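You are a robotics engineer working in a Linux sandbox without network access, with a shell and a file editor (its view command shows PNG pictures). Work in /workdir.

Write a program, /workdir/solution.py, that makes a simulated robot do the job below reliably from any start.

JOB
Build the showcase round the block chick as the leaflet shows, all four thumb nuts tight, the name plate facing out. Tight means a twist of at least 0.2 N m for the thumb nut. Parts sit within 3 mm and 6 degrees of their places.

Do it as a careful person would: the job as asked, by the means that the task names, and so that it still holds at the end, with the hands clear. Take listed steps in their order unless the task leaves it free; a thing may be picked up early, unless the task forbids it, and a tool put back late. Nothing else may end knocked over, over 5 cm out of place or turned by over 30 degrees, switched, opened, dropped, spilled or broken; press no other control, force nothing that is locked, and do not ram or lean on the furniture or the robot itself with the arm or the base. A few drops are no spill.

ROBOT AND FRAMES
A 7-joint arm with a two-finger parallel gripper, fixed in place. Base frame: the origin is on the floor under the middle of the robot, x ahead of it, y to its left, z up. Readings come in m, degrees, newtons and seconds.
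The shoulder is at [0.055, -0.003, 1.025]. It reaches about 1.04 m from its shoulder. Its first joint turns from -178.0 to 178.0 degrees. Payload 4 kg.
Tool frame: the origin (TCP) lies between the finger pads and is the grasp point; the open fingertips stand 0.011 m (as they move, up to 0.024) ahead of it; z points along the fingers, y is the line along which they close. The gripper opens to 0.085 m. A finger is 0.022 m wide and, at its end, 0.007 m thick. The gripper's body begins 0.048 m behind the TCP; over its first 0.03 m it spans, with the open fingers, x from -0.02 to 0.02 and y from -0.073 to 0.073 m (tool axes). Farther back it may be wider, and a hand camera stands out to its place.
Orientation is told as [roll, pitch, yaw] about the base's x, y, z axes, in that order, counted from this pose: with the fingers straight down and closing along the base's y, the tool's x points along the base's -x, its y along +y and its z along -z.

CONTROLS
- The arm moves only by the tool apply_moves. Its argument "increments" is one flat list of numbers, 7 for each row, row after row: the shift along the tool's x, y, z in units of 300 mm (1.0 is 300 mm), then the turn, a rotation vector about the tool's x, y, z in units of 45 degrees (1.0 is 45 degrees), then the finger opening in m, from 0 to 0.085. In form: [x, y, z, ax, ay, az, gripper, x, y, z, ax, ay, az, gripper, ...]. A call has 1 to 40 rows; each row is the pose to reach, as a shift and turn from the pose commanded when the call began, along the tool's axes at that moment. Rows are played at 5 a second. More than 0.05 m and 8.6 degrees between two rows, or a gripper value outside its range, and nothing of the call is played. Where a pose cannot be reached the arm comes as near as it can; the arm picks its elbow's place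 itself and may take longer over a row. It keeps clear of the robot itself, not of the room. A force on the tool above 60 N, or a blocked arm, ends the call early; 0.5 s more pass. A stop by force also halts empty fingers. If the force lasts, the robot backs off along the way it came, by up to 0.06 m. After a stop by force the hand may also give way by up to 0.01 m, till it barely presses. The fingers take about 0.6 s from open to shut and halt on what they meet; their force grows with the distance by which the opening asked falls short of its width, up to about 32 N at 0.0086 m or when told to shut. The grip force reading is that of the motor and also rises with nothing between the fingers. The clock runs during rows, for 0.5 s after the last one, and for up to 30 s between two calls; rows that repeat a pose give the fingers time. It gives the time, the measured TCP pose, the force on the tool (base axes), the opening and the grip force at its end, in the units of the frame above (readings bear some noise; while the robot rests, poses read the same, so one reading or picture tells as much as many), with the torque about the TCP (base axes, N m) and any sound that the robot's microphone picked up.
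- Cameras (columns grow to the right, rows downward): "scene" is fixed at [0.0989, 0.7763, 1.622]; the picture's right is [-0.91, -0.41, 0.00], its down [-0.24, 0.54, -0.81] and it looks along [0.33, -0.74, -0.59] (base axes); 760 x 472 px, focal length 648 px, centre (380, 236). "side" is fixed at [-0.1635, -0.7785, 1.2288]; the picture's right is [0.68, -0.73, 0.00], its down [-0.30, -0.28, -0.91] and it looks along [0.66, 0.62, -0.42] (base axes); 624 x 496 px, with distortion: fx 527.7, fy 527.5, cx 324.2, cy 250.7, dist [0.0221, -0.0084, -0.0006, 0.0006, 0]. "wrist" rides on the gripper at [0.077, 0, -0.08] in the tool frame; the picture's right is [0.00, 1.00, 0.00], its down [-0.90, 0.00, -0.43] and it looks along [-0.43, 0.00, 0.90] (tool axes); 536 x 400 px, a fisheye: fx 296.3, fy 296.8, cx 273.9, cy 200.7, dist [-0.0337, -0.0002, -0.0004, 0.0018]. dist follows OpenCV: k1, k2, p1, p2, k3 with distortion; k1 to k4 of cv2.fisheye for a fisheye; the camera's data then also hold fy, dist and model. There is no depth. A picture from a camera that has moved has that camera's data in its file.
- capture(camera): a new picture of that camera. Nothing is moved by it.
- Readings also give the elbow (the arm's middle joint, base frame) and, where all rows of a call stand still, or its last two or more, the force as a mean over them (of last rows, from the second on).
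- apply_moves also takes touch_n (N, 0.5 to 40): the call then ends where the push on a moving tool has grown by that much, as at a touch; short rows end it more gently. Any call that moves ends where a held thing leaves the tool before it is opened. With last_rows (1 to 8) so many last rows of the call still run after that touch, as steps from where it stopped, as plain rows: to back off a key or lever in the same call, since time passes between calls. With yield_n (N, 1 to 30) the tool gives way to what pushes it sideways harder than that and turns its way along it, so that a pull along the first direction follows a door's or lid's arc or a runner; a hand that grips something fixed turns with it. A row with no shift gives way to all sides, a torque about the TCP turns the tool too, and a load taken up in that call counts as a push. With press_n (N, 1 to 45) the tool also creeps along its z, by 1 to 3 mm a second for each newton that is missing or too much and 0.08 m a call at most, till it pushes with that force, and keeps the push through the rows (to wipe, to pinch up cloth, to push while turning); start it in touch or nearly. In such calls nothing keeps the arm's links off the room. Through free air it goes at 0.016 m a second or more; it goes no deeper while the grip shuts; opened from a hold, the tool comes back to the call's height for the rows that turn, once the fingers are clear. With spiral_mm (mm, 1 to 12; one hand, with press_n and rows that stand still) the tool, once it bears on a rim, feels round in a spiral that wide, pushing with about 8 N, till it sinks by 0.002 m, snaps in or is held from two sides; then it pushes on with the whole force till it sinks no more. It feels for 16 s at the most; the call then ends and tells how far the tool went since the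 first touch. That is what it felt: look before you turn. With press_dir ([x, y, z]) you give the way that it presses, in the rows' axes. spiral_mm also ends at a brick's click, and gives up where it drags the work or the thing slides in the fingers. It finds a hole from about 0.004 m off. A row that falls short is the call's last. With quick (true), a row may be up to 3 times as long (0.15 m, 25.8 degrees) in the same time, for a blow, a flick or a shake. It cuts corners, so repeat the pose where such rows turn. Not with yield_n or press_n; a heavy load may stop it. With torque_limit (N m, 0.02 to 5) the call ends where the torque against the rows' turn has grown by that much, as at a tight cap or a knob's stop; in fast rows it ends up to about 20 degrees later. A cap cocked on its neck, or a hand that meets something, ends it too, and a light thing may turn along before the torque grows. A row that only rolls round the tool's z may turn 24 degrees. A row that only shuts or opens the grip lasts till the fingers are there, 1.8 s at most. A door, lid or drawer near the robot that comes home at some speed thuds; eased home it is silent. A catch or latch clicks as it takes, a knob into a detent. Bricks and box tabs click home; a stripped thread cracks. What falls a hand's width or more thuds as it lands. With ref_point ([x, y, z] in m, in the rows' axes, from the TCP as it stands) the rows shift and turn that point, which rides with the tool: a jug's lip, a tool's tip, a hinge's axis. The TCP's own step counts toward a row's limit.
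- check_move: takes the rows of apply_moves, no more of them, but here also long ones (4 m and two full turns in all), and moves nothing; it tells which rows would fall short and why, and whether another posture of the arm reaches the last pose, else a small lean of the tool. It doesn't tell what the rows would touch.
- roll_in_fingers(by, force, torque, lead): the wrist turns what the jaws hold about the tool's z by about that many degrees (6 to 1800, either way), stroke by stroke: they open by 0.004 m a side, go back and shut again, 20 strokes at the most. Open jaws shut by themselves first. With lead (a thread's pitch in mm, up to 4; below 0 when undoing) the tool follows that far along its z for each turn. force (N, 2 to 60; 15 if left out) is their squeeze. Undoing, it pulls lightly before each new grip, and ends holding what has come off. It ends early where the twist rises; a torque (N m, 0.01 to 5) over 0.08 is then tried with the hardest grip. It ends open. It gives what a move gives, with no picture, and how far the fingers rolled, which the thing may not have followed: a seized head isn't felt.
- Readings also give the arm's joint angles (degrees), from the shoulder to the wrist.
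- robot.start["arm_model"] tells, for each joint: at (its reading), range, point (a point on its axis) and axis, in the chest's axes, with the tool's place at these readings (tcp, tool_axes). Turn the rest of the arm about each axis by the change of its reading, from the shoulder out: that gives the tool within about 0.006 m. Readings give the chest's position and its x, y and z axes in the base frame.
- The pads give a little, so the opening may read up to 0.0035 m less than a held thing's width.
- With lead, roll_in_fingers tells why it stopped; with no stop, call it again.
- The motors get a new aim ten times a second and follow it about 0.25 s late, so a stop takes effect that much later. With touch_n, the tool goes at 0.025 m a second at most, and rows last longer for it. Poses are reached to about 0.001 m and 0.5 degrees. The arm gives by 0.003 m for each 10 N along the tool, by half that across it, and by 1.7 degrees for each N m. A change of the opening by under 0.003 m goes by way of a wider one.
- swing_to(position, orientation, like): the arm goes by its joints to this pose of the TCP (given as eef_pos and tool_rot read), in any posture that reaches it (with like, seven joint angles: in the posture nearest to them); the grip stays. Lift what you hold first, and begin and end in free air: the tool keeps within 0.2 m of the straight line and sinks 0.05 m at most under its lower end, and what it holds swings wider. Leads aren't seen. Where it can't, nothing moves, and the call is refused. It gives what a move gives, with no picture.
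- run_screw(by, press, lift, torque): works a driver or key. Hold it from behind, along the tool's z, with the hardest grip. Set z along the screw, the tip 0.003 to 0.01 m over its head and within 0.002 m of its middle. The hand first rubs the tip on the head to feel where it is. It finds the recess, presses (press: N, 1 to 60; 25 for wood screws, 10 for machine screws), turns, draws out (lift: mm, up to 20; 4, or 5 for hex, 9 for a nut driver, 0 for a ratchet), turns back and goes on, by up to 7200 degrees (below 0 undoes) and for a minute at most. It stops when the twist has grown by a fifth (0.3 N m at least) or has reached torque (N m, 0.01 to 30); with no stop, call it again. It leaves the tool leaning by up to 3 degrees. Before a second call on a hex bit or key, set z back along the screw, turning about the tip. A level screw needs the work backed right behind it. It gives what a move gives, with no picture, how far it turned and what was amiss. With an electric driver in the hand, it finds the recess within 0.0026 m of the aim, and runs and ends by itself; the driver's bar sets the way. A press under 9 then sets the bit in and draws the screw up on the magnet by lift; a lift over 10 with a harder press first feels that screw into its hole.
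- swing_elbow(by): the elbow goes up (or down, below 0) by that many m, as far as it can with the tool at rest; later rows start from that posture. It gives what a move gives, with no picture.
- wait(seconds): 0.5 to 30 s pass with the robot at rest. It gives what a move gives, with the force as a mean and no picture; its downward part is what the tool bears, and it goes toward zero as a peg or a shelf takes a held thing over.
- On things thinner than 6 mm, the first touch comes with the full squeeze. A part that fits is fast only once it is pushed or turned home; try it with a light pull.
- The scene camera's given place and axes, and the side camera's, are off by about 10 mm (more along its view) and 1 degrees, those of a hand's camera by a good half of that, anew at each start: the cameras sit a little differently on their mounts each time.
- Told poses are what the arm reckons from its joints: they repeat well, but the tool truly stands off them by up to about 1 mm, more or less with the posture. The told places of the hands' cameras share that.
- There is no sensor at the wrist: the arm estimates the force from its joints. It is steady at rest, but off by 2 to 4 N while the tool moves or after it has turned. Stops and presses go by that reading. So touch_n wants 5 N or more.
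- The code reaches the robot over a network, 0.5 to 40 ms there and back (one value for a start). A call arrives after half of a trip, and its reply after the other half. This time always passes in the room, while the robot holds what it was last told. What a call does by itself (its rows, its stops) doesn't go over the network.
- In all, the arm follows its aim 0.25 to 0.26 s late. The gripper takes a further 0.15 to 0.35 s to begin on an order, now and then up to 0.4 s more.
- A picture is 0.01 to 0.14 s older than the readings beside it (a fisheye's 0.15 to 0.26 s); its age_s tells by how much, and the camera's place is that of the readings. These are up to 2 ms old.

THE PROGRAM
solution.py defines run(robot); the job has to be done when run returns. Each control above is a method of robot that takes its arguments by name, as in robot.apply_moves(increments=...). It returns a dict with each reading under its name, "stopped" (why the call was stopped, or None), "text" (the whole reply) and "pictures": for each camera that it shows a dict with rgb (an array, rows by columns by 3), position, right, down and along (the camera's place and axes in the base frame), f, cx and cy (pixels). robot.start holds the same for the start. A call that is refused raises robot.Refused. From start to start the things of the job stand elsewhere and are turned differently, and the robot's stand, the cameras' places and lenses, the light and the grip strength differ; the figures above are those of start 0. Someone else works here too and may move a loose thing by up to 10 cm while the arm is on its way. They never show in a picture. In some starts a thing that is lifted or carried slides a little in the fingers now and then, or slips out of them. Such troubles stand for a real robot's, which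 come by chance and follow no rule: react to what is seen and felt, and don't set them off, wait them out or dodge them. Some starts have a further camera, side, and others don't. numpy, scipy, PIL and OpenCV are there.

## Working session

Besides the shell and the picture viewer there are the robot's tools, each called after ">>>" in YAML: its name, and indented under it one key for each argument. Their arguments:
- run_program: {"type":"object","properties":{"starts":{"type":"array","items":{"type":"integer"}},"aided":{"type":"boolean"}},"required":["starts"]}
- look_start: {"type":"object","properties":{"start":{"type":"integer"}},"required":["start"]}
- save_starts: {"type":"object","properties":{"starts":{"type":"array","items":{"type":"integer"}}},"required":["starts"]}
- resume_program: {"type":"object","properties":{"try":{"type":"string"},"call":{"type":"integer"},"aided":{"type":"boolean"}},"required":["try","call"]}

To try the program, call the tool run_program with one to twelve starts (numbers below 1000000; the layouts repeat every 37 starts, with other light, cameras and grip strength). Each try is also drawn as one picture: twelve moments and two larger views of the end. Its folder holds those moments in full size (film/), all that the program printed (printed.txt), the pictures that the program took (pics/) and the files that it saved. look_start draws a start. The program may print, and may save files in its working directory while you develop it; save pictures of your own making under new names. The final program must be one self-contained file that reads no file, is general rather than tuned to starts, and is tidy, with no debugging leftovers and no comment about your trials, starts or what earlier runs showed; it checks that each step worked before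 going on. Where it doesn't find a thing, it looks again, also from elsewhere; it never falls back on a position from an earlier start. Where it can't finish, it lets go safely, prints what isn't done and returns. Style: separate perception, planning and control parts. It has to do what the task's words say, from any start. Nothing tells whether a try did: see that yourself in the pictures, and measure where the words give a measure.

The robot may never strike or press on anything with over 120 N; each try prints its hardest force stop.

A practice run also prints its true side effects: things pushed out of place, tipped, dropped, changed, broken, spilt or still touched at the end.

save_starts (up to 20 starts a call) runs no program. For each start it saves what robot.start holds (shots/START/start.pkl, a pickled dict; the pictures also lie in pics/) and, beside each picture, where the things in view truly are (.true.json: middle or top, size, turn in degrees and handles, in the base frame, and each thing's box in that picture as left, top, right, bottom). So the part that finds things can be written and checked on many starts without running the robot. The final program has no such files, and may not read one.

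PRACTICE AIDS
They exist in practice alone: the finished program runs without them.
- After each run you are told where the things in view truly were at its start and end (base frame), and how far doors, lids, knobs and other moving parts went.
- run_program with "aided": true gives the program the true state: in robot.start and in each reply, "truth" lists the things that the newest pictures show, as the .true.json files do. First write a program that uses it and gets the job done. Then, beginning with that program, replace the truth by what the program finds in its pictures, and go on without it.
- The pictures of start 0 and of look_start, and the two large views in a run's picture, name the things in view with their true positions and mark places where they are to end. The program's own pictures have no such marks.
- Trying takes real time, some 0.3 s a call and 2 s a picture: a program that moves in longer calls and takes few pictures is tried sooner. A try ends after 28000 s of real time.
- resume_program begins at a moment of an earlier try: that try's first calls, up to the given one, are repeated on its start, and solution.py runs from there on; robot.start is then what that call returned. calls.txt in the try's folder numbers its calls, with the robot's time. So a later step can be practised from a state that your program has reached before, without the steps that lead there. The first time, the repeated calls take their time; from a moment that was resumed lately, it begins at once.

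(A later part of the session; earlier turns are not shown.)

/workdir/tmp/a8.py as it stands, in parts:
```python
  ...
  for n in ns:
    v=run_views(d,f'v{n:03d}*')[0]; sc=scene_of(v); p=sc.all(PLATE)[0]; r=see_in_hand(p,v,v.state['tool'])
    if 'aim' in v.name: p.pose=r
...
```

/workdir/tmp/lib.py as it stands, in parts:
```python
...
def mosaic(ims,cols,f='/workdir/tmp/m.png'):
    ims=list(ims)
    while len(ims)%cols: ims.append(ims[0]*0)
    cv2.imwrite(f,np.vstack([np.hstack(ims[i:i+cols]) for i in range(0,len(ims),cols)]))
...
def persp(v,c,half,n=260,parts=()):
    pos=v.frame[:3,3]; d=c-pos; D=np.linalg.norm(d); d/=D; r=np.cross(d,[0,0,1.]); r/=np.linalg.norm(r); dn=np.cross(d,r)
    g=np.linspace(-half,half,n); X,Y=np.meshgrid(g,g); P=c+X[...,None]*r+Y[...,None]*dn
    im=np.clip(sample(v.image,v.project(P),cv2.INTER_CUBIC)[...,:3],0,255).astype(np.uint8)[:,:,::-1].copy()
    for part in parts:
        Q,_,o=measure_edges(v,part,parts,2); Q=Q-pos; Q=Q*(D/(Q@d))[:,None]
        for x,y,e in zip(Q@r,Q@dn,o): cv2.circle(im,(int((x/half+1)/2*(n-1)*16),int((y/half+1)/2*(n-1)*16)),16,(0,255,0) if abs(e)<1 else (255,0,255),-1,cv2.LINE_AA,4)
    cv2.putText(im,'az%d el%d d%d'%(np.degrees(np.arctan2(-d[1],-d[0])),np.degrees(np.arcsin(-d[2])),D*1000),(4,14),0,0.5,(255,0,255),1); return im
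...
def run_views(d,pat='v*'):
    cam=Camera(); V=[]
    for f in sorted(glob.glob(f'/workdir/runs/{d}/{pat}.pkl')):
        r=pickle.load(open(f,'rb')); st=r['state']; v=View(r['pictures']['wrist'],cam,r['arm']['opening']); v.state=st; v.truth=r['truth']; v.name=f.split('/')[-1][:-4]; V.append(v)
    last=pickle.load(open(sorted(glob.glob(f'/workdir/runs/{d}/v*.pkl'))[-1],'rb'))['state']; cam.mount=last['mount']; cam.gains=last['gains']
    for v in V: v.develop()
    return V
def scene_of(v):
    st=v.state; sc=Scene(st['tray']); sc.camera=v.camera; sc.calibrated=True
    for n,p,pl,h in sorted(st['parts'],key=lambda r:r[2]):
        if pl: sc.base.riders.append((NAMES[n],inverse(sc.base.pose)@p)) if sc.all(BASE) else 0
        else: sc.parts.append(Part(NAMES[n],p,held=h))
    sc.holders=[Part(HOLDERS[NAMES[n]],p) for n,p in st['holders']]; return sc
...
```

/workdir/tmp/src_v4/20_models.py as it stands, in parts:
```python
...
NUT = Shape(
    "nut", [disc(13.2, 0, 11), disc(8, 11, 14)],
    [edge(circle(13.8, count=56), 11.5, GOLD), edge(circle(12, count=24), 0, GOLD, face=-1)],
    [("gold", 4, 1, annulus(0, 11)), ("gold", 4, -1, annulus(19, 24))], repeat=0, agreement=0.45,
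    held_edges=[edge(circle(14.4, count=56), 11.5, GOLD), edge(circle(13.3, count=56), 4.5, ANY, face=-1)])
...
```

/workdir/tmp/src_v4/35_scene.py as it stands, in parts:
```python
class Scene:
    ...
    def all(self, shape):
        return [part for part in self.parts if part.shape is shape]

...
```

```bash
cd /workdir; cat runs/019_start66/log.txt | head -20; cat runs/019_start66/calls.txt | head; ls runs/019_start66; for s in 39 62; do echo == $s; grep -n "roll_\|tight\|PRINT\|MOUNT nut\|ABORT" runs/019_start$s/log.txt | cut -c1-260 | head -60; done
```

```text
   4.3 c2 REFUSED apply_moves -5.037020918038043 is not a number from -5 to 5
   4.3 c2 PRINT Stopped: -5.037020918038043 is not a number from -5 to 5.
   5.9 c3 PRINT Not in place or not tight: bearing, turntable, chick, post, post, post, post, pane, pane, pane, pane, lid, nut, nut, nut, nut, name plate.
   5.9 c3 END real 8
1 4.3 s apply_moves
2 5.9 s apply_moves
calls.txt
film
film.png
log.txt
pics
printed.txt
solution.py
== 39
204: 346.4 c207 MOUNT nut cpu 30 real 680
235: 444.5 c237    > roll_ 0 {'by': 360} [ 568.8 -149.4  902.6] [ -0.1  -0.1 148.1] F [-1.9  2.4 -3.8] Tz -0.1 o40.3 g0.1 J [ 25  82 -17  64  -2] e1.35 the twist at the wrist rose to the torque asked for  285.0
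236: 491.2 c238    > roll_ 0 {'by': 60} [ 568.9 -149.5  902.8] [ -0.3  -0.1 141.7] F [-1.5  0.8 -4.5] Tz -0.11 o40.3 g0.1 J [ 26  82 -18  64  -7] e1.35 the twist at the wrist rose to the torque asked for  1.0
237: 502.8 c238    tight True
240: 505.5 c240 MOUNT nut cpu 31 real 1168
270: 611.6 c271    > roll_ 0 {'by': 360} [541.7 -15.4 902.7] [ -0.3  -0.2 131.7] F [ 0.4  2.3 -4.9] Tz -0.09 o40.3 g0.3 J [ 40  93 -25  61 -24] e1.37 the twist at the wrist rose to the torque asked for  259.0
271: 648.9 c272    > roll_ 0 {'by': 60} [541.3 -15.3 902.9] [ 0.1 -0.5 71.1] F [ 0.2  0.6 -2. ] Tz -0.05 o40.0 g0.1 J [ 37  93 -24  60 -86] e1.37   60.0
272: 666.5 c273    > roll_ 0 {'by': 360} [541.2 -15.9 903.1] [ 0.2 -0.5 46.4] F [ 0.2  0.3 -1.1] Tz 0.01 o40.3 g0.1 J [  43   93  -28   62 -107] e1.36 the twist at the wrist rose to the torque asked for  21.0
273: 679.8 c274    > roll_ 0 {'by': 60} [541.3 -15.7 903.3] [ 0.1 -0.5 42.7] F [ 0.6 -0.9 -0.5] Tz -0.1 o40.3 g0.1 J [  44   93  -28   62 -110] e1.36 the twist at the wrist rose to the torque asked for  1.0
274: 691.5 c274    tight True
277: 694.3 c276 MOUNT nut cpu 32 real 1624
284: 706.7 c282 PRINT nut: it slipped out of the fingers; trying again
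287: 712.8 c288 MOUNT nut cpu 33 real 1648
292: 727.5 c296 PRINT nut: it has slid in the fingers; trying again
300: 744.6 c307 MOUNT nut cpu 33 real 1693
314: 768.6 c322 PRINT nut: it has slid in the fingers; trying again
321: 785.4 c333 MOUNT nut cpu 34 real 1757
326: 800.7 c341 PRINT nut: it has slid in the fingers; trying again
334: 818.1 c352 MOUNT nut cpu 35 real 1809
339: 833.4 c360 PRINT nut: it has slid in the fingers; trying again
346: 850.5 c371 MOUNT nut cpu 36 real 1863
351: 865.2 c379 PRINT nut: it has slid in the fingers; trying again
358: 882.1 c390 MOUNT nut cpu 36 real 1921
396: 944.8 c425    > roll_ 0 {'by': 360} [ 439.3 -170.4  914.5] [  0.4   0.2 108.3] F [ 0.8  0.5 -1.7] Tz 0.06 o0.0 g31.9 J [ 64 105 -34  63 -13] e1.37 the grip shut on nothing  110.0
397: 972.2 c426    > roll_ 0 {'by': 360} [ 439.3 -170.5  914.5] [  0.4   0.2 108.3] F [ 0.9 -0.1 -1.9] Tz 0.03 o0.0 g32.2 J [ 64 105 -34  63 -13] e1.37 the jaws are shut, and hold nothing  0.0
398: 974.3 c427    > roll_ 0 {'by': 360} [ 439.3 -170.4  914.5] [  0.4   0.2 108.3] F [ 0.9  0.2 -2. ] Tz 0.03 o0.0 g32.0 J [ 64 105 -34  63 -13] e1.37 the jaws are shut, and hold nothing  0.0
399: 976.3 c428    > roll_ 0 {'by': 360} [ 439.3 -170.4  914.5] [  0.4   0.2 108.3] F [ 0.7  0.4 -1.5] Tz 0.04 o0.0 g32.4 J [ 64 105 -34  63 -13] e1.37 the jaws are shut, and hold nothing  0.0
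400: 978.3 c429    > roll_ 0 {'by': 360} [ 439.3 -170.5  914.5] [  0.4   0.2 108.3] F [ 0.8  0.4 -1.5] Tz 0.03 o0.0 g31.6 J [ 64 105 -34  63 -13] e1.37 the jaws are shut, and hold nothing  0.0
401: 980.3 c430    > roll_ 0 {'by': 360} [ 439.3 -170.5  914.5] [  0.4   0.2 108.3] F [ 0.7  0.4 -1.3] Tz 0.02 o0.0 g32.5 J [ 64 105 -34  63 -13] e1.37 the jaws are shut, and hold nothing  0.0
402: 982.3 c431    > roll_ 0 {'by': 360} [ 439.3 -170.4  914.5] [  0.4   0.2 108.3] F [ 0.7  0.3 -1.4] Tz 0.0 o0.0 g32.2 J [ 64 105 -34  63 -13] e1.37 the jaws are shut, and hold nothing  0.0
403: 984.4 c432    > roll_ 0 {'by': 360} [ 439.3 -170.5  914.5] [  0.4   0.2 108.3] F [ 1.3  0.2 -1.7] Tz 0.01 o0.0 g31.8 J [ 64 105 -34  63 -13] e1.37 the jaws are shut, and hold nothing  0.0
404: 986.4 c432    tight False
407: 989.0 c434 MOUNT nut cpu 38 real 2139
448:1107.6 c476    > roll_ 0 {'by': 360} [408.5 -41.3 902. ] [ -0.1  -0.4 107.3] F [-1.1  2.7 -3.7] Tz 0.0 o40.3 g0.1 J [ 59 118 -27  53 -35] e1.41 the twist at the wrist rose to the torque asked for  281.0
449:1145.8 c477    > roll_ 0 {'by': 60} [408.6 -41.2 902.2] [ -0.1  -0.4 101.1] F [-0.4  1.5 -2.9] Tz -0.06 o39.0 g0.0 J [ 60 118 -28  53 -41] e1.41 the twist at the wrist rose to the torque asked for  2.0
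450:1157.3 c477    tight True
466:1189.3 c494 PRINT Not in place or not tight: nut.
== 62
210: 380.8 c226 MOUNT nut cpu 30 real 770
248: 509.9 c266    > roll_ 0 {'by': 360} [649.2 344.9 899. ] [ 0.1  0.1 72.1] F [ 0.4 -0.8  1.3] Tz 0.19 o40.7 g0.0 J [  21   32  -19   88 -132] e1.22   360.0
249: 544.6 c267    > roll_ 0 {'by': 360} [649.4 345.4 898.3] [-0.2 -0.2 72.4] F [ 1.2 -2.5  0.6] Tz 0.29 o39.9 g0.1 J [  19   34  -17   87 -132] e1.23   360.0
250: 579.9 c268    > roll_ 0 {'by': 360} [649.2 345.5 899.2] [-0.4 -0.3 73.2] F [-0.5 -1.1  0.6] Tz 0.24 o41.2 g0.1 J [  19   34  -16   86 -132] e1.23   360.0
251: 616.3 c269    > roll_ 0 {'by': 360} [649.  344.3 899.4] [-0.7  0.1 73.7] F [-0.5 -1.6  0.6] Tz 0.23 o41.2 g0.0 J [  18   34  -15   86 -131] e1.23   360.0
252: 652.5 c270    > roll_ 0 {'by': 360} [649.7 346.  899.3] [-0.9  0.1 74.1] F [-0.1 -1.   1.8] Tz 0.13 o41.2 g0.1 J [  18   34  -15   86 -131] e1.23   360.0
253: 691.5 c271    > roll_ 0 {'by': 360} [649.4 346.2 899.4] [-1.2  0.2 74.8] F [-0.8 -0.8  0. ] Tz 0.24 o41.2 g0.1 J [  18   34  -15   86 -131] e1.23   360.0
254: 729.4 c272    > roll_ 0 {'by': 360} [649.3 345.3 899.6] [-1.3  0.3 75.3] F [-0.8 -2.6 -0.4] Tz 0.25 o41.2 g0.1 J [  18   34  -15   86 -130] e1.23   360.0
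255: 767.0 c273    > roll_ 0 {'by': 360} [648.9 344.8 899.6] [-1.6  0.1 75.8] F [-0.4 -1.5  0.9] Tz 0.23 o41.2 g0.1 J [  18   36  -15   85 -129] e1.23   360.0
256: 803.9 c273    tight False
259: 806.6 c275 MOUNT nut cpu 32 real 2130
298: 945.0 c316    > roll_ 0 {'by': 360} [551.2 437.8 901.6] [ 0.1 -0.1 83.7] F [-0.6  0.9  0.6] Tz 0.2 o39.9 g0.0 J [  26   44  -22   83 -128] e1.25   360.0
299: 978.0 c317    > roll_ 0 {'by': 360} [551.1 439.2 899.6] [-0.1 -0.8 94. ] F [-1.8  0.4 -0.7] Tz 0.34 o40.3 g0.1 J [  18   45  -15   80 -121] e1.26   360.0
300:1034.0 c318    > roll_ 0 {'by': 360} [551.3 437.6 899.3] [-0.1 -0.8 94.8] F [ 0.6 -1.5  1.3] Tz 0.21 o39.7 g0.1 J [  17   46  -15   80 -120] e1.26   360.0
301:1071.8 c319    > roll_ 0 {'by': 360} [551.  439.6 899.3] [-0.2 -0.9 95. ] F [ 0.3 -1.5  0.8] Tz 0.42 o40.3 g0.0 J [  17   45  -15   80 -120] e1.26   360.0
302:1110.2 c320    > roll_ 0 {'by': 360} [551.5 438.8 899.1] [-0.5 -0.8 95.5] F [-0.2  0.7 -1.4] Tz 0.2 o39.7 g0.1 J [  17   46  -15   80 -119] e1.26   360.0
303:1148.6 c321    > roll_ 0 {'by': 360} [551.1 440.1 899.5] [-0.8 -1.  95.4] F [-0.4  0.1 -0.2] Tz 0.39 o40.3 g0.1 J [  17   46  -15   79 -120] e1.26   360.0
304:1187.3 c322    > roll_ 0 {'by': 360} [551.3 438.5 899.5] [-0.7 -1.  95.8] F [-1.6 -0.9 -0.4] Tz 0.28 o39.7 g0.2 J [  17   47  -15   79 -119] e1.27   360.0
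305:1225.4 c323    > roll_ 0 {'by': 360} [551.4 438.9 899.4] [-0.4 -0.6 95.9] F [-0.5  0.3 -0.1] Tz 0.23 o40.7 g0.2 J [  17   46  -15   80 -119] e1.26   360.0
306:1264.5 c323    tight False
309:1267.3 c325 MOUNT nut cpu 34 real 3419
340:1377.9 c355    > roll_ 0 {'by': 360} [553.9 246.2 899.5] [  0.2   0.  135. ] F [-0.5  1.8  2. ] Tz 0.31 o40.3 g0.0 J [ 35  77 -25  68 -53] e1.33 it turns too hard, or the strokes slip, at about 0.28 N m  268.0
341:1418.5 c356    > roll_ 0 {'by': 360} [554.2 245.7 899.8] [ -0.1  -0.5 134.9] F [0.3 0.1 2.1] Tz 0.35 o40.3 g0.2 J [ 18  77 -13  65 -61] e1.34   360.0
342:1474.4 c357    > roll_ 0 {'by': 360} [554.2 245.3 899.4] [ -0.3  -0.7 135.1] F [-0.5  1.9 -0.7] Tz 0.29 o40.3 g0.1 J [ 14  77 -11  64 -63] e1.35   360.0
343:1521.1 c358    > roll_ 0 {'by': 360} [552.9 246.3 899.6] [ -0.7  -1.1 136.4] F [0.3 1.7 0.6] Tz 0.28 o39.7 g0.2 J [ 12  77 -10  64 -62] e1.35   360.0
344:1569.8 c359    > roll_ 0 {'by': 360} [554.1 245.3 899.4] [ -0.6  -0.6 137.4] F [1.7 1.4 0.5] Tz 0.38 o40.7 g0.1 J [ 11  77  -8  64 -62] e1.35   360.0
345:1616.1 c360    > roll_ 0 {'by': 360} [554.2 244.8 899.4] [ -0.8  -0.9 122.4] F [-0.5  3.4  3.4] Tz 0.33 o40.3 g0.1 J [ 14  78 -11  63 -75] e1.35 it turns too hard, or the strokes slip, at about 0.27 N m  169.0
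346:1646.4 c361    > roll_ 0 {'by': 360} [555.1 244.5 899.3] [ -1.   -0.2 156.4] F [-2.   0.8  0.3] Tz 0.29 o39.9 g0.0 J [  5  77  -5  63 -46] e1.35 it turns too hard, or the strokes slip, at about 0.28 N m  110.0
347:1675.3 c362    > roll_ 0 {'by': 360} [554.  244.8 899.5] [ -1.4  -0.4 156.3] F [ 1.2  3.9 -1.2] Tz 0.34 o40.7 g0.1 J [  5  78  -5  63 -46] e1.35   360.0
348:1729.8 c362    tight False
351:1732.6 c364 MOUNT nut cpu 36 real 4362
381:1835.1 c395    > roll_ 0 {'by': 360} [456.2 340.2 899.1] [ -0.1  -0.1 132.1] F [0.2 0.2 0.1] Tz 0.24 o40.7 g0.1 J [ 41  85 -28  65 -66] e1.34 it turns too hard, or the strokes slip, at about 0.33 N m  291.0
382:1875.5 c396    > roll_ 0 {'by': 360} [456.5 340.  899.1] [ -0.5  -0.4 173.9] F [-0.7 -1.2 -0.2] Tz 0.26 o40.7 g0.0 J [ 16  84 -11  61 -37] e1.36 it turns too hard, or the strokes slip, at about 0.33 N m  278.0
384:1875.5 c397 ABORT time
```

```bash
cd /workdir; cat tmp/lib.py; cat tmp/show.py tmp/trk.py tmp/ed.py tmp/build.sh
```

```text
import glob,json,pickle,time,sys
exec(''.join(open(f).read() for f in sorted(glob.glob('/workdir/src/*.py'))))
np.set_printoptions(precision=2,suppress=True,linewidth=170)
def truth(s): return json.load(open(glob.glob(f'/workdir/shots/{s%37}/pics/*scene*.true.json')[0]))['things']
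def start(s): return pickle.load(open(f'/workdir/shots/{s%37}/start.pkl','rb'))
def load(pat,cam):
    V=[]
    for f in sorted(glob.glob(pat)):
        r=pickle.load(open(f,'rb')); p=r['pictures']['wrist']; a=r.get('arm') or p.get('arm') or {'opening':0.085}
        v=View(p,cam,a['opening']); v.arm=a; v.truth=r.get('truth'); v.name=f.split('/')[-1][:-4]; V.append(v)
    return V
def draw(v,parts,others=(),sc=2,half=None):
    im=cv2.resize(np.clip(v.image[...,:3]*(0.6+0.4*v.free[...,None]),0,255).astype(np.uint8)[:,:,::-1],None,fx=sc,fy=sc,interpolation=cv2.INTER_CUBIC); A=[]
    for part in parts:
        P,_,o=measure_edges(v,part,[*parts,*others],2)
        if not len(P): continue
        uv=(v.project(P)+0.5)*sc-0.5; A.append(uv)
        for p,e in zip(uv,o): cv2.circle(im,(int(p[0]*16),int(p[1]*16)),14,(0,255,0) if abs(e)<1 else (255,0,255),-1,cv2.LINE_AA,4)
    if half:
        c=np.vstack(A).mean(0) if A else np.array([half,half]); im=cv2.getRectSubPix(im,(2*half,2*half),(float(c[0]),float(c[1])))
    return im
def mosaic(ims,cols,f='/workdir/tmp/m.png'):
    ims=list(ims)
    while len(ims)%cols: ims.append(ims[0]*0)
    cv2.imwrite(f,np.vstack([np.hstack(ims[i:i+cols]) for i in range(0,len(ims),cols)]))
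def mountstr(c): return str(np.r_[c.mount[:3,3]*1000,Rotation.from_matrix(c.mount[:3,:3]).as_rotvec(degrees=True)])
def persp(v,c,half,n=260,parts=()):
    pos=v.frame[:3,3]; d=c-pos; D=np.linalg.norm(d); d/=D; r=np.cross(d,[0,0,1.]); r/=np.linalg.norm(r); dn=np.cross(d,r)
    g=np.linspace(-half,half,n); X,Y=np.meshgrid(g,g); P=c+X[...,None]*r+Y[...,None]*dn
    im=np.clip(sample(v.image,v.project(P),cv2.INTER_CUBIC)[...,:3],0,255).astype(np.uint8)[:,:,::-1].copy()
    for part in parts:
        Q,_,o=measure_edges(v,part,parts,2); Q=Q-pos; Q=Q*(D/(Q@d))[:,None]
        for x,y,e in zip(Q@r,Q@dn,o): cv2.circle(im,(int((x/half+1)/2*(n-1)*16),int((y/half+1)/2*(n-1)*16)),16,(0,255,0) if abs(e)<1 else (255,0,255),-1,cv2.LINE_AA,4)
    cv2.putText(im,'az%d el%d d%d'%(np.degrees(np.arctan2(-d[1],-d[0])),np.degrees(np.arcsin(-d[2])),D*1000),(4,14),0,0.5,(255,0,255),1); return im
def zoom(V,c,half,k=6,parts=(),n=260):
    c=np.array(c,float); L=sorted((np.linalg.norm(c-v.frame[:3,3]),i) for i,v in enumerate(V) if sample(v.free,v.project(c[None]))[0]>0.5)
    ims=[persp(V[i],c,half,n,parts) for _,i in L[:k]]
    return ims+[np.zeros((n,n,3),np.uint8)]*(k-len(ims))
NAMES=dict(base=BASE,lid=LID,turntable=TURNTABLE,post=POST,pane=PANE,bearing=BEARING,plate=PLATE,nut=NUT,chick=CHICK)
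def trueparts(T):
    out=[]
    for t in T:
        for n,sh in NAMES.items():
            if n in t['name']: p=Part(sh,upright([*t['centre'][:2],t['centre'][2]-sh.height/2],t['yaw'])@pose([0,{'base':0.01,'chick':-0.004}.get(n,0),0])); p.t=t; out.append(p)
    return out
def calibrated(s,pat=None):
    cam=Camera(); V=load(pat or f'/workdir/runs/008_start{s}/v*.pkl',cam); cam.balance(V); parts=trueparts(truth(s))
    big=[p for p in parts if p.shape in(BASE,LID,TURNTABLE)]; fit(big,V,reaches=(12,9,6,4,3,2,2),calibrate=True,errors=(1e-3,1e-3,1e-5,1e-3,1e-3,1))
    return cam,V,parts

def tune(make,par,cases,rounds=3,errors=FLAT):
    """cases: (part, views, others); Gauss-Newton on the dimensions by finite differences of a robust score"""
    def score(par):
        sh=make(**par); t=[]
        for p,V,O in cases:
            q=Part(sh,p.pose.copy()); fit([q],V,O,errors=errors,reaches=(2.5,2.5))
            t+=[np.exp(-0.5*(np.nan_to_num(measure_edges(v,q,O,2.5)[2],nan=9)/0.6)**2) for v in V]
        return np.concatenate(t).mean()
    best=score(par); print('start',round(best,3))
    for d in (2,1,0.5,0.25)[-rounds:]:
        for k in par:
            for sg in (1,-1):
                while True:
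                    t=dict(par); t[k]+=sg*d; s=score(t)
                    if s>best+1e-4: best,par=s,t
                    else: break
    print(round(best,3),par); return par
def near(V,p,k=8):
    return sorted([v for v in V if sample(v.free,v.project(p.position[None]))[0]>0.5],key=lambda v:np.linalg.norm(v.frame[:3,3]-p.position))[:k]
def run_views(d,pat='v*'):
    cam=Camera(); V=[]
    for f in sorted(glob.glob(f'/workdir/runs/{d}/{pat}.pkl')):
        r=pickle.load(open(f,'rb')); st=r['state']; v=View(r['pictures']['wrist'],cam,r['arm']['opening']); v.state=st; v.truth=r['truth']; v.name=f.split('/')[-1][:-4]; V.append(v)
    last=pickle.load(open(sorted(glob.glob(f'/workdir/runs/{d}/v*.pkl'))[-1],'rb'))['state']; cam.mount=last['mount']; cam.gains=last['gains']
    for v in V: v.develop()
    return V
def scene_of(v):
    st=v.state; sc=Scene(st['tray']); sc.camera=v.camera; sc.calibrated=True
    for n,p,pl,h in sorted(st['parts'],key=lambda r:r[2]):
        if pl: sc.base.riders.append((NAMES[n],inverse(sc.base.pose)@p)) if sc.all(BASE) else 0
        else: sc.parts.append(Part(NAMES[n],p,held=h))
    sc.holders=[Part(HOLDERS[NAMES[n]],p) for n,p in st['holders']]; return sc
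def terr(part,T):
    T=T['things'] if isinstance(T,dict) else T
    C=[t for t in T if any(k in t['name'] and s is part.shape for k,s in NAMES.items())]
    if not C: return np.full(3,np.nan),0
    c=carry(part.pose,[0,{BASE:-0.01,CHICK:0.004}.get(part.shape,0),part.shape.height/2]); t=min(C,key=lambda t:np.linalg.norm(t['centre']-c))
    return (c-t['centre'])*1000,t['tilt']
exec(open('tmp/lib.py').read())
ims=[]
for a in sys.argv[2:]:
    d,n=a.split(':'); r=pickle.load(open(glob.glob(f'runs/{d}/v{int(n):03d}*.pkl')[0],'rb')); im=r['pictures']['wrist']['rgb'][:,:,::-1].copy()
    cv2.putText(im,a,(4,16),0,0.6,(255,0,255),1); ims.append(im)
mosaic(ims,int(sys.argv[1]))
import pickle,glob,numpy as np,sys
d,names=sys.argv[1],sys.argv[2].split(','); last={}
for f in sorted(glob.glob(f'runs/{d}/v*.pkl')):
    T=pickle.load(open(f,'rb'))['truth']; T=T['things'] if isinstance(T,dict) else T
    for t in T or []:
        if any(k in t['name'] for k in names):
            c=np.round(np.array(t['centre'])*1000); seen=last.setdefault(t['name'],[])
            if not any(np.abs(c-s).max()<2 for s in seen): seen.append(c); print(f.split('/')[-1][:-4],t['name'],c,t['yaw'],t['tilt'])
def sub(f,a,b):
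    f='/workdir/src/'+[x for x in __import__('os').listdir('/workdir/src') if x.startswith(f)][0]
    s=open(f).read(); assert s.count(a)==1,(f,a,s.count(a)); open(f,'w').write(s.replace(a,b))
#!/bin/bash
cd /workdir
if [ "$1" = final ]; then cat src/*.py > solution.py; else cat src/*.py tmp/hook.py "$@" > solution.py; fi
python3 -c "import ast;ast.parse(open('solution.py').read())" && wc -l solution.py
```

```bash
cd /workdir; sed -n 210,250p runs/019_start62/log.txt | cut -c1-230; for s in 38 39 41 42 48 51 52 57 61 62 70; do echo $s $(grep "held" runs/019_start$s/log.txt | awk '{print $NF}' | sort | uniq -c | sort -rn | head -2); done
```

```text
 380.8 c226 MOUNT nut cpu 30 real 770
 380.8 c226 RELOCATE nut
 380.8 c226 GRASP nut lean 0 at [-0.  -7.  26.4] open 44
 384.3 c228   v72 confirm nut True q0.58/31 d [-1.  -1.4  0. ] 
 389.4 c231    held 26.9 g21.9
 389.4 c231 SET DOWN
 394.7 c233   v73 hand nut best q0.38 n1 NONE
 394.7 c233    hover [692.4 246.3 747.7] y-75.1 t0.0 tool tilt 0 J [19 62 -6 45  6 73 -9]
 398.5 c234    sink to -1.5: 0.3
 400.9 c236 GRASP nut lean 0 at [ 0.   0.  26.4] open 44
 403.7 c238   v74 confirm nut True q1.00/32 d [ 2.8 -0.3 -0. ] 
 408.8 c241    held 26.9 g21.6
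 414.7 c243   v75 hand nut q1.00/33 n1 tool d[ 1.1 -0.2  0.3] r[ 0.1 -0.1 -0. ] 
 414.7 c243   v75 confirm base True q0.77/84 d [-0.1  0.2 -0. ] ERR[-0.2 -0.9 -1.3] dy-0.4
 414.7 c243   v75 sight rod tip q0.76/17 [-0.1  0.8  0. ] 
 417.9 c245    sink to -2.0: -0.4
 417.9 c245    lower True nut 
 417.9 c245 SCREW [650.5 345.5 906. ] y-13.3 t179.7 [649.7 345.6 879.3] y91.7 t0.3
 417.9 c246    > apply 22 {} [648.8 345.9 905.2] [   0.1    0.1 -177.9] F [-0.3 -0.1  2.2] Tz 0.23 o26.9 g22.7 J [  2  31  -1  88 -28] e1.23   
 422.8 c247    > apply 14 {} [650.  346.9 904.7] [-0.1 -0.1 72.4] F [-0.2 -0.5  5.7] Tz -0.14 o26.9 g22.3 J [  17   31  -15   88 -133] e1.22   
 429.0 c250   v76 confirm base True q0.83/203 d [-0.3  0.2 -0. ] ERR[-0.5 -0.7 -1.3] dy-0.4
 429.0 c250   v76 sight nut q0.90/31 [-0.7 -0.1 -0. ] 
 429.0 c250 SCREW [649.9 345.8 961.5] y72.4 t179.9 [648.8 345.1 879.7] y-43.4 t0.0
 429.0 c251    > apply 21 {} [649.3 346.  947.5] [  -0.1    0.  -122.1] F [-0.1  2.4  2.7] Tz -0.24 o38.4 g0.1 J [ 0 22  0 96 28] e1.22   
 433.9 c252    > apply 17 {} [649.3 345.8 921.2] [  0.    0.2 -11.9] F [ 1.8 -0.9 -1. ] Tz -0.33 o38.4 g0.0 J [-13  28  11  91 135] e1.22   
 438.0 c253    > apply 4 {'touch': 8} [648.5 345.8 905.7] [  0.    0.2 -11.9] F [-0.3  1.6  2.6] Tz 0.0 o38.4 g0.0 J [-13  30  11  88 134] e1.22   
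 439.3 c254    > apply 1 {} [648.6 346.1 905.8] [  0.2   0.1 -11.8] F [0.6 4.3 0.9] Tz -0.02 o26.9 g13.3 J [-13  31  11  88 134] e1.23   
 441.0 c255    > apply 12 {} [649.3 344.6 905. ] [-0.1 -0.2 72.3] F [ 2.3  2.3 -1.8] Tz 0.13 o26.9 g13.5 J [  47   33  -41   92 -125] e1.21   
 446.3 c256    > apply 15 {} [648.5 345.7 905.2] [  0.   -0.1 -11.7] F [1.7 1.4 1.4] Tz -0.07 o26.5 g13.5 J [-47  30  42  92 126] e1.20   
 454.0 c257    > apply 12 {} [649.1 344.4 904.4] [-0.1 -0.2 72.3] F [ 2.1  0.3 -2.1] Tz 0.1 o26.5 g13.6 J [  47   34  -41   92 -125] e1.21   
 459.1 c258    > apply 15 {} [648.6 345.6 904.9] [  0.2  -0.1 -11.6] F [ 1.6  3.6 -0.1] Tz -0.02 o26.9 g17.1 J [-46  31  40  91 126] e1.20   
 466.6 c259    > apply 12 {} [649.1 345.  904. ] [-0.1 -0.1 72.1] F [ 3.8 -2.1 -0.7] Tz 0.13 o26.5 g15.8 J [  39   33  -34   90 -128] e1.21   
 471.7 c260    > apply 15 {} [649.1 345.6 903.1] [  0.1   0.1 -11.4] F [ 0.  -1.1 -0.2] Tz 0.1 o26.9 g16.6 J [-48  30  42  92 126] e1.20   
 478.6 c261    > apply 12 {} [649.2 345.7 902.1] [ 0.  -0.3 72. ] F [4.2 2.5 1.2] Tz 0.1 o26.9 g16.0 J [  47   34  -41   92 -125] e1.21   
 483.6 c262    > apply 15 {} [648.8 345.6 902.6] [  0.1  -0.1 -11.8] F [0.5 1.  0. ] Tz -0.07 o26.9 g16.8 J [-46  31  41  91 126] e1.20   
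 491.0 c263    > apply 12 {} [649.  345.3 901.4] [-0.1  0.  72.1] F [ 1.5 -2.5 -1.4] Tz 0.24 o26.9 g16.2 J [  39   33  -34   90 -128] e1.21   
 496.2 c264    > apply 15 {} [648.2 345.5 901.1] [  0.2  -0.1 -11.5] F [-0.7  1.1 -0.7] Tz -0.08 o26.9 g18.8 J [-46  32  41  91 126] e1.20   
 504.0 c265    > apply 12 {} [648.7 344.6 900.4] [-0.1  0.  72.2] F [ 2.7 -1.6  1.8] Tz 0.26 o26.9 g18.7 J [  41   34  -36   90 -127] e1.21   
 509.9 c266    > roll_ 0 {'by': 360} [649.2 344.9 899. ] [ 0.1  0.1 72.1] F [ 0.4 -0.8  1.3] Tz 0.19 o40.7 g0.0 J [  21   32  -19   88 -132] e1.22   360.0
 544.6 c267    > roll_ 0 {'by': 360} [649.4 345.4 898.3] [-0.2 -0.2 72.4] F [ 1.2 -2.5  0.6] Tz 0.29 o39.9 g0.1 J [  19   34  -17   87 -132] e1.23   360.0
 579.9 c268    > roll_ 0 {'by': 360} [649.2 345.5 899.2] [-0.4 -0.3 73.2] F [-0.5 -1.1  0.6] Tz 0.24 o41.2 g0.1 J [  19   34  -16   86 -132] e1.23   360.0
38 3 g45.0 2 g45.1
39 4 g39.5 3 g40.1
41 3 g20.8 2 g20.7
42 3 g30.7 2 g31.1
48 4 g20.7 3 g21.2
51 3 g33.1 2 g33.3
52 3 g33.9 3 g33.8
57 4 g40.7 2 g40.8
61 3 g21.9 3 g21.6
62 4 g21.9 3 g21.8
70 4 g41.5 2 is
```

```bash
cd /workdir; sed -n 277,396p runs/019_start39/log.txt | grep -v "> apply" | cut -c1-170 | head -90; python3 tmp/trk.py 019_start39 nut
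```

```text
 694.3 c276 MOUNT nut cpu 32 real 1624
 694.3 c276 RELOCATE nut
 694.3 c276 GRASP nut lean 0 at [-0.  -4.  26.4] open 44
 698.0 c278   v73 confirm nut True q0.82/22 d [ 0.8  0.1 -0. ] 
 703.0 c281    held 26.2 g39.8
 703.0 c281 SET DOWN
 706.7 c282 PRINT nut: it slipped out of the fingers; trying again
 706.7 c282 SEARCH nut [ 326.4 -353.5  768.2] y-86.3 t0.2
 712.8 c288 FOUND False nut [ 361.6 -329.6  749.3] y-90.0 t0.0 
 712.8 c288 MOUNT nut cpu 33 real 1648
 712.8 c288 GRASP nut lean 0 at [ 0.   0.  26.4] open 44
 715.2 c290   v77 confirm nut True q1.00/31 d [0.7 1.4 0. ] 
 719.8 c293    held 26.2 g39.5
 727.5 c296   v78 hand nut q0.69/32 n1 tool d[2.8 0.1 0.6] r[ 0.1 -0.2 -0. ] 
 727.5 c296 PRINT nut: it has slid in the fingers; trying again
 727.5 c296 SET DOWN
 731.7 c298   v79 hand nut q0.76/33 n1 tool d[-0.5 -0.6 -0.3] r[-0.1  0.1  0. ] 
 731.7 c298    hover [ 468.9 -263.6  749.3] y-15.0 t0.0 tool tilt 0 J [-30  39   6  96  -4  45  52]
 735.9 c299    sink to -1.5: -0.1
 738.4 c301 SEARCH nut [ 468.9 -263.6  749.3] y-15.0 t0.0
 744.6 c307 FOUND False nut [ 469.  -263.1  749.3] y-90.0 t0.0 
 744.6 c307 MOUNT nut cpu 33 real 1693
 744.6 c307 GRASP nut lean 0 at [ 0.   0.  26.4] open 44
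 746.9 c309   v83 confirm nut True q0.94/31 d [-0.6 -0.4  0. ] 
 752.1 c312    held 26.2 g39.3
 759.7 c315   v84 hand nut q0.87/31 n1 tool d[2.1 0.1 0.6] r[ 0.1 -0.2  0. ] 
 759.7 c315   v84 confirm base True q0.46/163 d [1.7 0.8 0. ] ERR[1.  0.3 0.3] dy-0.4
 759.7 c315   v84 sight rod tip q1.00/16 [-0.1 -0.2  0. ] 
 764.6 c318    sink to -2.0: 1.7
 764.6 c318    lower False nut 
 764.6 c318 SCREW [ 438.3 -177.3  909.9] y-63.3 t179.7 [ 437.3 -175.   883. ] y101.7 t0.2
 768.6 c322   v85 hand nut q0.90/31 n1 tool d[0.2 0.1 0.4] r[ 0.1 -0.2  0. ] 
 768.6 c322 PRINT nut: it has slid in the fingers; trying again
 768.6 c322 SET DOWN
 772.8 c324   v86 hand nut q0.81/32 n1 tool d[-0.1 -0.5 -0.3] r[-0.1  0.2 -0. ] 
 772.8 c324    hover [ 468.9 -263.6  749.3] y0.0 t0.0 tool tilt 1 J [-26  39  10  96  -8  46  55]
 776.6 c325    sink to -1.5: -0.7
 779.1 c327 SEARCH nut [ 468.9 -263.6  749.3] y0.0 t0.0
 785.4 c333 FOUND False nut [ 468.  -263.3  749.3] y-90.0 t0.0 
 785.4 c333 MOUNT nut cpu 34 real 1757
 785.4 c333 GRASP nut lean 0 at [ 0.   0.  26.4] open 44
 787.7 c335   v90 confirm nut True q1.00/31 d [-0.5 -0.3  0. ] 
 792.8 c338    held 26.2 g39.5
 800.7 c341   v91 hand nut q0.77/31 n1 tool d[2.7 0.2 0.5] r[ 0.1 -0.2  0. ] 
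 800.7 c341 PRINT nut: it has slid in the fingers; trying again
 800.7 c341 SET DOWN
 805.0 c343   v92 hand nut q0.84/32 n1 tool d[-0.2 -0.6 -0.2] r[-0.1  0.1 -0. ] 
 805.0 c343    hover [ 468.9 -263.6  749.3] y0.0 t0.0 tool tilt 1 J [-23  39  15  96 -13  46  59]
 809.1 c344    sink to -1.5: -0.2
 811.8 c346 SEARCH nut [ 468.9 -263.6  749.3] y0.0 t0.0
 818.1 c352 FOUND False nut [ 467.4 -263.5  749.3] y-90.0 t0.0 
 818.1 c352 MOUNT nut cpu 35 real 1809
 818.1 c352 GRASP nut lean 0 at [ 0.   0.  26.4] open 44
 820.4 c354   v96 confirm nut True q0.94/31 d [0.  0.1 0. ] 
 825.5 c357    held 26.2 g39.4
 833.4 c360   v97 hand nut q0.77/31 n1 tool d[2.4 0.1 0.6] r[ 0.1 -0.2  0. ] 
 833.4 c360 PRINT nut: it has slid in the fingers; trying again
 833.4 c360 SET DOWN
 837.6 c362   v98 hand nut q0.78/32 n1 tool d[-0.5 -0.5 -0.3] r[-0.1  0.2  0. ] 
 837.6 c362    hover [ 468.9 -263.6  749.3] y0.0 t0.0 tool tilt 0 J [-20  40  21  97 -18  47  64]
 841.4 c363    sink to -1.5: -0.4
 844.3 c365 SEARCH nut [ 468.9 -263.6  749.3] y0.0 t0.0
 850.5 c371 FOUND False nut [ 469.5 -263.1  749.3] y-90.0 t0.0 
 850.5 c371 MOUNT nut cpu 36 real 1863
 850.5 c371 GRASP nut lean 0 at [ 0.   0.  26.4] open 44
 852.9 c373   v102 confirm nut True q0.94/31 d [-1.  -0.1  0. ] 
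 857.3 c376    held 26.9 g40.0
 865.2 c379   v103 hand nut q0.76/34 n1 tool d[2.7 0.1 0.6] r[ 0.1 -0.2  0. ] 
 865.2 c379 PRINT nut: it has slid in the fingers; trying again
 865.2 c379 SET DOWN
 869.4 c381   v104 hand nut q0.69/32 n1 tool d[-0.4 -0.6 -0.2] r[-0.1  0.1 -0. ] 
 869.4 c381    hover [ 468.9 -263.6  749.3] y0.0 t0.0 tool tilt 0 J [-16  41  27  97 -24  48  69]
 873.2 c382    sink to -1.5: -0.5
 875.9 c384 SEARCH nut [ 468.9 -263.6  749.3] y0.0 t0.0
 882.1 c390 FOUND False nut [ 466.3 -258.   749.3] y-90.0 t0.0 
 882.1 c390 MOUNT nut cpu 36 real 1921
 882.1 c390 GRASP nut lean 0 at [ 0.   0.  26.4] open 44
 884.5 c392   v108 confirm nut True q0.84/31 d [-0.   0.1  0. ] 
 889.1 c395    held 26.2 g40.1
 897.0 c398   v109 hand nut q0.87/31 n1 tool d[2.3 0.1 0.5] r[ 0.1 -0.2  0. ] 
 897.0 c398   v109 confirm base True q0.47/163 d [-0.9  0.3  0. ] ERR[0.2 0.6 0.3] dy-0.4
 897.0 c398   v109 sight rod tip q0.88/17 [-0.7 -0.1 -0. ] 
 901.7 c401    sink to -2.0: 1.5
 901.7 c401    lower False nut 
 901.7 c401 SCREW [ 436.9 -176.9  909.9] y-63.5 t179.8 [ 435.9 -174.8  882.9] y101.5 t0.1
 905.7 c405   v110 hand nut q0.87/31 n1 tool d[-0.2 -0.   0.3] r[ 0.  -0.2 -0. ] 
 905.7 c405   v110 confirm base True q0.59/162 d [-0.5  0.1  0. ] ERR[-0.3  0.7  0.3] dy-0.3
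 905.7 c405   v110 sight rod tip q1.00/16 [-0.3 -0.2  0. ] 
 910.5 c408    sink to -2.0: 1.3
 910.5 c408    lower False nut 
v001_view_from thumb nut [387. 291. 750.] -16.0 32
v001_view_from thumb nut [294. 129. 747.] -14.0 0
v068_aim thumb nut [ 581. -176.  930.] -77.0 0
v069_seen_in thumb nut [ 569. -150.  887.] 12.0 0
v070_grasp thumb nut [ 569. -149.  882.] -104.0 0
v114_hover thumb nut [468.  96. 793.] -50.0 20
v115_grasp thumb nut [468.  94. 756.] -51.0 0
v116_aim thumb nut [428. -61. 931.] -160.0 0
v117_seen_in thumb nut [408. -43. 887.] -75.0 0
v118_grasp thumb nut [409. -42. 882.] 165.0 0
```

```bash
cd /workdir; awk '/MOUNT nut/{n++} n>=2' runs/019_start41/log.txt | cut -c1-200 | head -60; python3 tmp/trk.py 019_start41 nut
```

```text
 791.6 c273 MOUNT nut cpu 36 real 1839
 791.6 c273 GRASP nut lean 0 at [ 0.   0.  26.4] open 44
 798.5 c276   v76 confirm nut True q1.00/31 d [ 0.1 -0.1 -0. ] ERR[-0.9 -0.2  0.9]
 803.6 c279    held 26.5 g20.8
 803.6 c280    > apply 28 {} [202.9 289.6 941.9] [   0.     0.3 -132.4] F [ 0.7  0.9 -1.3] Tz -0.28 o0.0 g15.8 J [-13 117   3  53 -19] e1.44 row 11: the held thing left the tool; the commanded pose is
 806.3 c280 PRINT nut: it slipped out of the fingers; trying again
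 806.3 c280 SEARCH nut [198.8 288.8 784.5] y-44.2 t0.1
 811.8 c286 FOUND False nut [162.3 321.1 740.9] y-45.0 t0.0 ERR[-0.7  1.1  0.9] TILT180
 811.8 c286 MOUNT nut cpu 37 real 1865
 811.8 c286 GRASP nut lean 0 at [-0.  -0.  26.4] open 44
 815.8 c288   v80 confirm nut True q0.74/31 d [-0.6 -2.5 -0. ] ERR[-1.3 -1.4  0.9] TILT180
 821.1 c291    held 26.7 g20.5
 825.2 c293   v81 hand nut q0.85/34 n1 tool d[0.9 0.  0.3] r[-0.1  0.  -0. ] ERR[-1.9 -0.2  0.4] TILT180
 825.2 c293   v81 confirm base True q0.89/214 d [0.4 0.5 0. ] ERR[-0.1  0.3  0.9] dy-0.3
 825.2 c293   v81 sight rod tip q0.65/17 [-1.  -0.2  0. ] 
 826.7 c295    > apply 6 {'touch': 6} [477.5 371.5 910.8] [-0.2 -0.4  3.7] F [ 1.2 -1.7  1. ] Tz 0.11 o26.7 g20.7 J [-48  73  36  74 117] e1.30 row 6: touch; the commanded pose now lies on the row's l
 828.8 c296    > apply 2 {'touch': 6} [477.1 370.8 910.8] [ 0.5 -0.5  3.8] F [ 0.7  1.1 -0.1] Tz -0.06 o26.7 g21.1 J [-49  74  36  73 117] e1.31 row 2: touch; the commanded pose now lies on the row's 
 830.1 c296    sink to -2.0: 2.0
 830.1 c296    lower False nut 
 830.1 c296 SCREW [477.1 370.8 910.8] y3.8 t179.3 [475.8 371.  883.9] y-86.2 t0.5
 830.1 c297    > apply 4 {} [477.3 371.1 910.8] [ 0.2 -0.1 23.6] F [-0.7  1.2 -0.9] Tz 0.27 o26.7 g20.9 J [-53  73  40  75 135] e1.30   
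 834.1 c300   v82 hand nut q1.00/34 n1 tool d[-0.3 -0.2  0.2] r[-0.1  0.  -0. ] ERR[-1.6 -0.2  0.6] TILT180
 834.1 c300   v82 confirm base True q0.81/209 d [-0.2 -0.1 -0. ] ERR[-0.3  0.2  0.9] dy-0.2
 834.1 c300   v82 sight rod tip q0.71/17 [-0.3 -0.8 -0. ] 
 837.4 c302    sink to -2.0: 1.6
 837.4 c302    lower False nut 
 837.4 c302 SCREW [477.2 370.2 910.6] y4.0 t179.6 [476.2 370.1 883.5] y-86.0 t0.2
 837.4 c303    > apply 4 {} [477.8 370.8 910.5] [-0.1 -1.  23.7] F [-0.8  1.6  4.8] Tz 0.05 o26.7 g20.5 J [-52  74  40  74 135] e1.30   
 841.5 c306   v83 hand nut q0.91/34 n1 tool d[-0.1  0.1  0.2] r[-0.1 -0.   0. ] ERR[-2.2  0.4 -0.4] TILT180
 841.5 c306   v83 confirm base True q0.90/212 d [ 0.5 -0.2 -0. ] ERR[0.1 0.  0.9] dy-0.2
 841.5 c306   v83 sight rod tip q1.00/17 [ 0.1 -0.   0. ] 
 843.0 c308    > apply 6 {'touch': 6} [478.  370.1 910.6] [-0.2 -0.5  3.4] F [0.4 1.3 1.9] Tz 0.02 o26.7 g20.6 J [-49  73  37  74 117] e1.30 row 6: touch; the commanded pose now lies on the row's line
 845.9 c309    sink to -2.0: 1.4
 845.9 c309    lower False nut 
 845.9 c309 SCREW [478.3 368.9 910.6] y3.9 t179.4 [477.4 369.  883.3] y-86.1 t0.4
 845.9 c310    > apply 4 {} [478.5 370.  910.4] [ 0.4 -0.5 23.7] F [1.2 2.3 4.4] Tz -0.15 o26.7 g21.0 J [-53  73  40  75 135] e1.30   
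 849.8 c313   v84 hand nut q0.91/34 n1 tool d[ 0.2 -0.   0.3] r[-0.1  0.   0. ] ERR[-2.1  0.2 -0.5] TILT180
 849.8 c313   v84 confirm base True q0.90/208 d [-0.5  0.   0. ] ERR[-0.3  0.   0.9] dy-0.3
 849.8 c313   v84 sight rod tip q0.65/17 [0.1 0.4 0. ] 
 851.3 c315    > apply 7 {'touch': 6} [478.9 371.6 910.7] [-0.2 -0.7  3.8] F [-1.2  1.2  0.2] Tz 0.12 o26.7 g20.6 J [-48  73  36  73 117] e1.31 row 7: touch; the commanded pose now lies on the row's l
 853.5 c316    > apply 2 {'touch': 6} [478.8 371.1 910.7] [ 0.5 -0.8  3.8] F [ 1.8 -0.7  1.8] Tz -0.08 o26.7 g20.8 J [-48  74  36  72 117] e1.31 row 2: touch; the commanded pose now lies on the row's 
 854.7 c316    sink to -2.0: 1.2
 854.7 c316    lower False nut 
 854.7 c316 SCREW [478.8 371.1 910.7] y3.8 t179.1 [477.8 371.2 883.2] y-86.2 t0.6
 854.7 c317    > apply 4 {} [478.9 371.5 910.7] [ 0.2 -0.5 23.6] F [-2.8 -0.5  0.5] Tz 0.14 o26.7 g20.7 J [-52  73  39  75 135] e1.30   
 858.6 c320   v85 hand nut q0.91/34 n1 tool d[-0.2  0.2  0.1] r[-0. -0.  0.] ERR[-1.5  0.5 -0.7] TILT180
 858.6 c320   v85 confirm base True q0.87/213 d [ 0.1  0.6 -0. ] ERR[-0.2  0.6  0.9] dy-0.2
 858.6 c320   v85 sight rod tip q0.88/17 [-0.3  0.3 -0. ] 
 860.2 c322    > apply 6 {'touch': 6} [477.1 372.1 910.7] [-0.2 -0.8  3.9] F [ 2.  -0.3  0. ] Tz 0.07 o26.7 g20.5 J [-47  73  36  73 117] e1.31 row 6: touch; the commanded pose now lies on the row's l
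 863.1 c323    sink to -2.0: 1.1
 863.1 c323    lower False nut 
 863.1 c323 SCREW [477.5 373.1 910.7] y3.9 t179.1 [476.8 373.3 883. ] y-86.1 t0.4
 863.1 c324    > apply 4 {} [477.3 374.1 910.9] [ 0.4 -1.  23.3] F [-2.3 -2.5  4.8] Tz 0.18 o26.7 g20.3 J [-52  73  39  74 135] e1.30   
 867.1 c327   v86 hand nut q1.00/34 n1 tool d[-0.4 -0.1 -0.1] r[ 0.1  0.  -0. ] ERR[-1.9  0.6  0.1] TILT180
 867.1 c327   v86 confirm base True q0.88/214 d [ 0.2 -0.5  0. ] ERR[0.  0.1 0.9] dy-0.3
 867.1 c327   v86 sight rod tip q0.94/17 [-0.4  0.6 -0. ] 
 868.6 c329    > apply 6 {'touch': 6} [476.4 370.9 910.7] [-0.2 -0.4  3.9] F [-0.8 -1.2  2.8] Tz 0.2 o26.7 g20.8 J [-47  73  35  73 118] e1.31 row 6: touch; the commanded pose now lies on the row's li
 871.3 c330    sink to -2.0: 1.1
 871.3 c330    lower False nut 
 871.3 c330 SCREW [476.4 371.  910.6] y3.4 t179.0 [476.2 371.2 883. ] y-86.6 t0.5
v001_view_from thumb nut [274. 204. 747.] -40.0 0
v001_view_from thumb nut [198. 289. 747.] 55.0 0
v074_aim thumb nut [608. 276. 929.] 69.0 0
v075_seen_in thumb nut [580. 281. 887.] 152.0 0
v076_grasp thumb nut [580. 281. 882.] 35.0 0
v077_view_from thumb nut [163. 320. 747.] 45.0 180
v081_aim thumb nut [507. 373. 930.] 4.0 180
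v082_aim thumb nut [509. 373. 929.] 4.0 180
v084_aim thumb nut [510. 372. 931.] 4.0 180
v091_seen_in thumb nut [471. 376. 887.] 104.0 143
```

```bash
cd /workdir; cat > tmp/n1.py <<'E'
exec(open('tmp/lib.py').read())
def crop(d,n,half=0.026):
    v=run_views(d,f'v{n:03d}*')[0]; sc=scene_of(v)
    N=sc.all(NUT); tool=v.state['tool']
    p=min(N,key=lambda p:np.linalg.norm(p.position-tool[:3,3]))
    im=persp(v,p.middle,half,220); cv2.putText(im,f'{d[9:]}:{n}',(4,212),0,0.5,(255,0,255),1); return im
L=[('019_start39',k) for k in (73,77,78,83,84,90)]+[('019_start41',k) for k in (76,80,81,82,73,74)]
import re
for s in (61,):
    t=open(f'runs/019_start{s}/log.txt').read()
    L+=[(f'019_start{s}',int(k)) for k in re.findall(r'v(\d+) (?:confirm|hand) nut',t)][-6:]
mosaic([crop(*a) for a in L],6)
E
OMP_NUM_THREADS=1 python3 tmp/n1.py; grep "nut" runs/019_start61/log.txt | tail -22 | cut -c1-150
```

```text
 513.3 c287 MOUNT nut cpu 91 real 1001
 513.3 c287 RELOCATE nut
 513.3 c287 GRASP nut lean 0 at [-0.  -7.  26.4] open 44
 517.8 c289   v93 confirm nut True q0.56/32 d [-0.4  0.9  0. ] ERR[-0.8  2.2 -2.6] TILT29
 526.4 c294   v94 hand nut best q0.37 n1 NONE
 532.8 c297 GRASP nut lean 0 at [-0.   0.  26.4] open 44
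 535.5 c299   v95 confirm nut True q1.00/32 d [ 2.1  2.1 -0. ] ERR[-1.2  1.   0.4]
 544.8 c303 PRINT nut: it slipped out of the fingers; trying again
 544.8 c303 SEARCH nut [497.5 173.  792. ] y-28.7 t0.1
 550.2 c309 FOUND False nut [562.  231.5 749.4] y-45.0 t0.0 ERR[-2.   0.5  0.4] TILT180
 550.2 c309 MOUNT nut cpu 92 real 1069
 550.2 c309 GRASP nut lean 0 at [-0.   0.  26.4] open 44
 552.8 c311   v99 confirm nut True q1.00/32 d [ 0.4 -0.2  0. ] ERR[-1.6  0.3  0.4] TILT180
 563.5 c316   v100 hand nut q0.86/35 n1 tool d[1.6 0.2 0.4] r[ 0.1  0.  -0. ] ERR[-2.2  0.5 -0.3] TILT178
 566.7 c318    lower False nut 
 570.6 c322   v101 hand nut q0.94/34 n1 tool d[-0.4  0.1  0.2] r[ 0.1  0.  -0. ] ERR[-2.2 -0.1 -1. ] TILT178
 574.1 c324    lower False nut 
 578.0 c328   v102 hand nut q1.00/34 n1 tool d[ 0.3 -0.1  0.4] r[ 0.2  0.  -0. ] ERR[-2.1  0.6 -1.4] TILT178
 581.5 c330    lower True nut probe in tool [-0.3  1.1  0. ]
 592.8 c335   v103 sight nut q0.71/31 [ 2.9  0.9 -0. ] ERR[-2.8 -4.1  0.4] TILT139
 617.3 c343 PRINT Stopped: a nut isn't on its rod.
 618.8 c344 PRINT Not in place or not tight: nut, nut, nut, nut, name plate.
```

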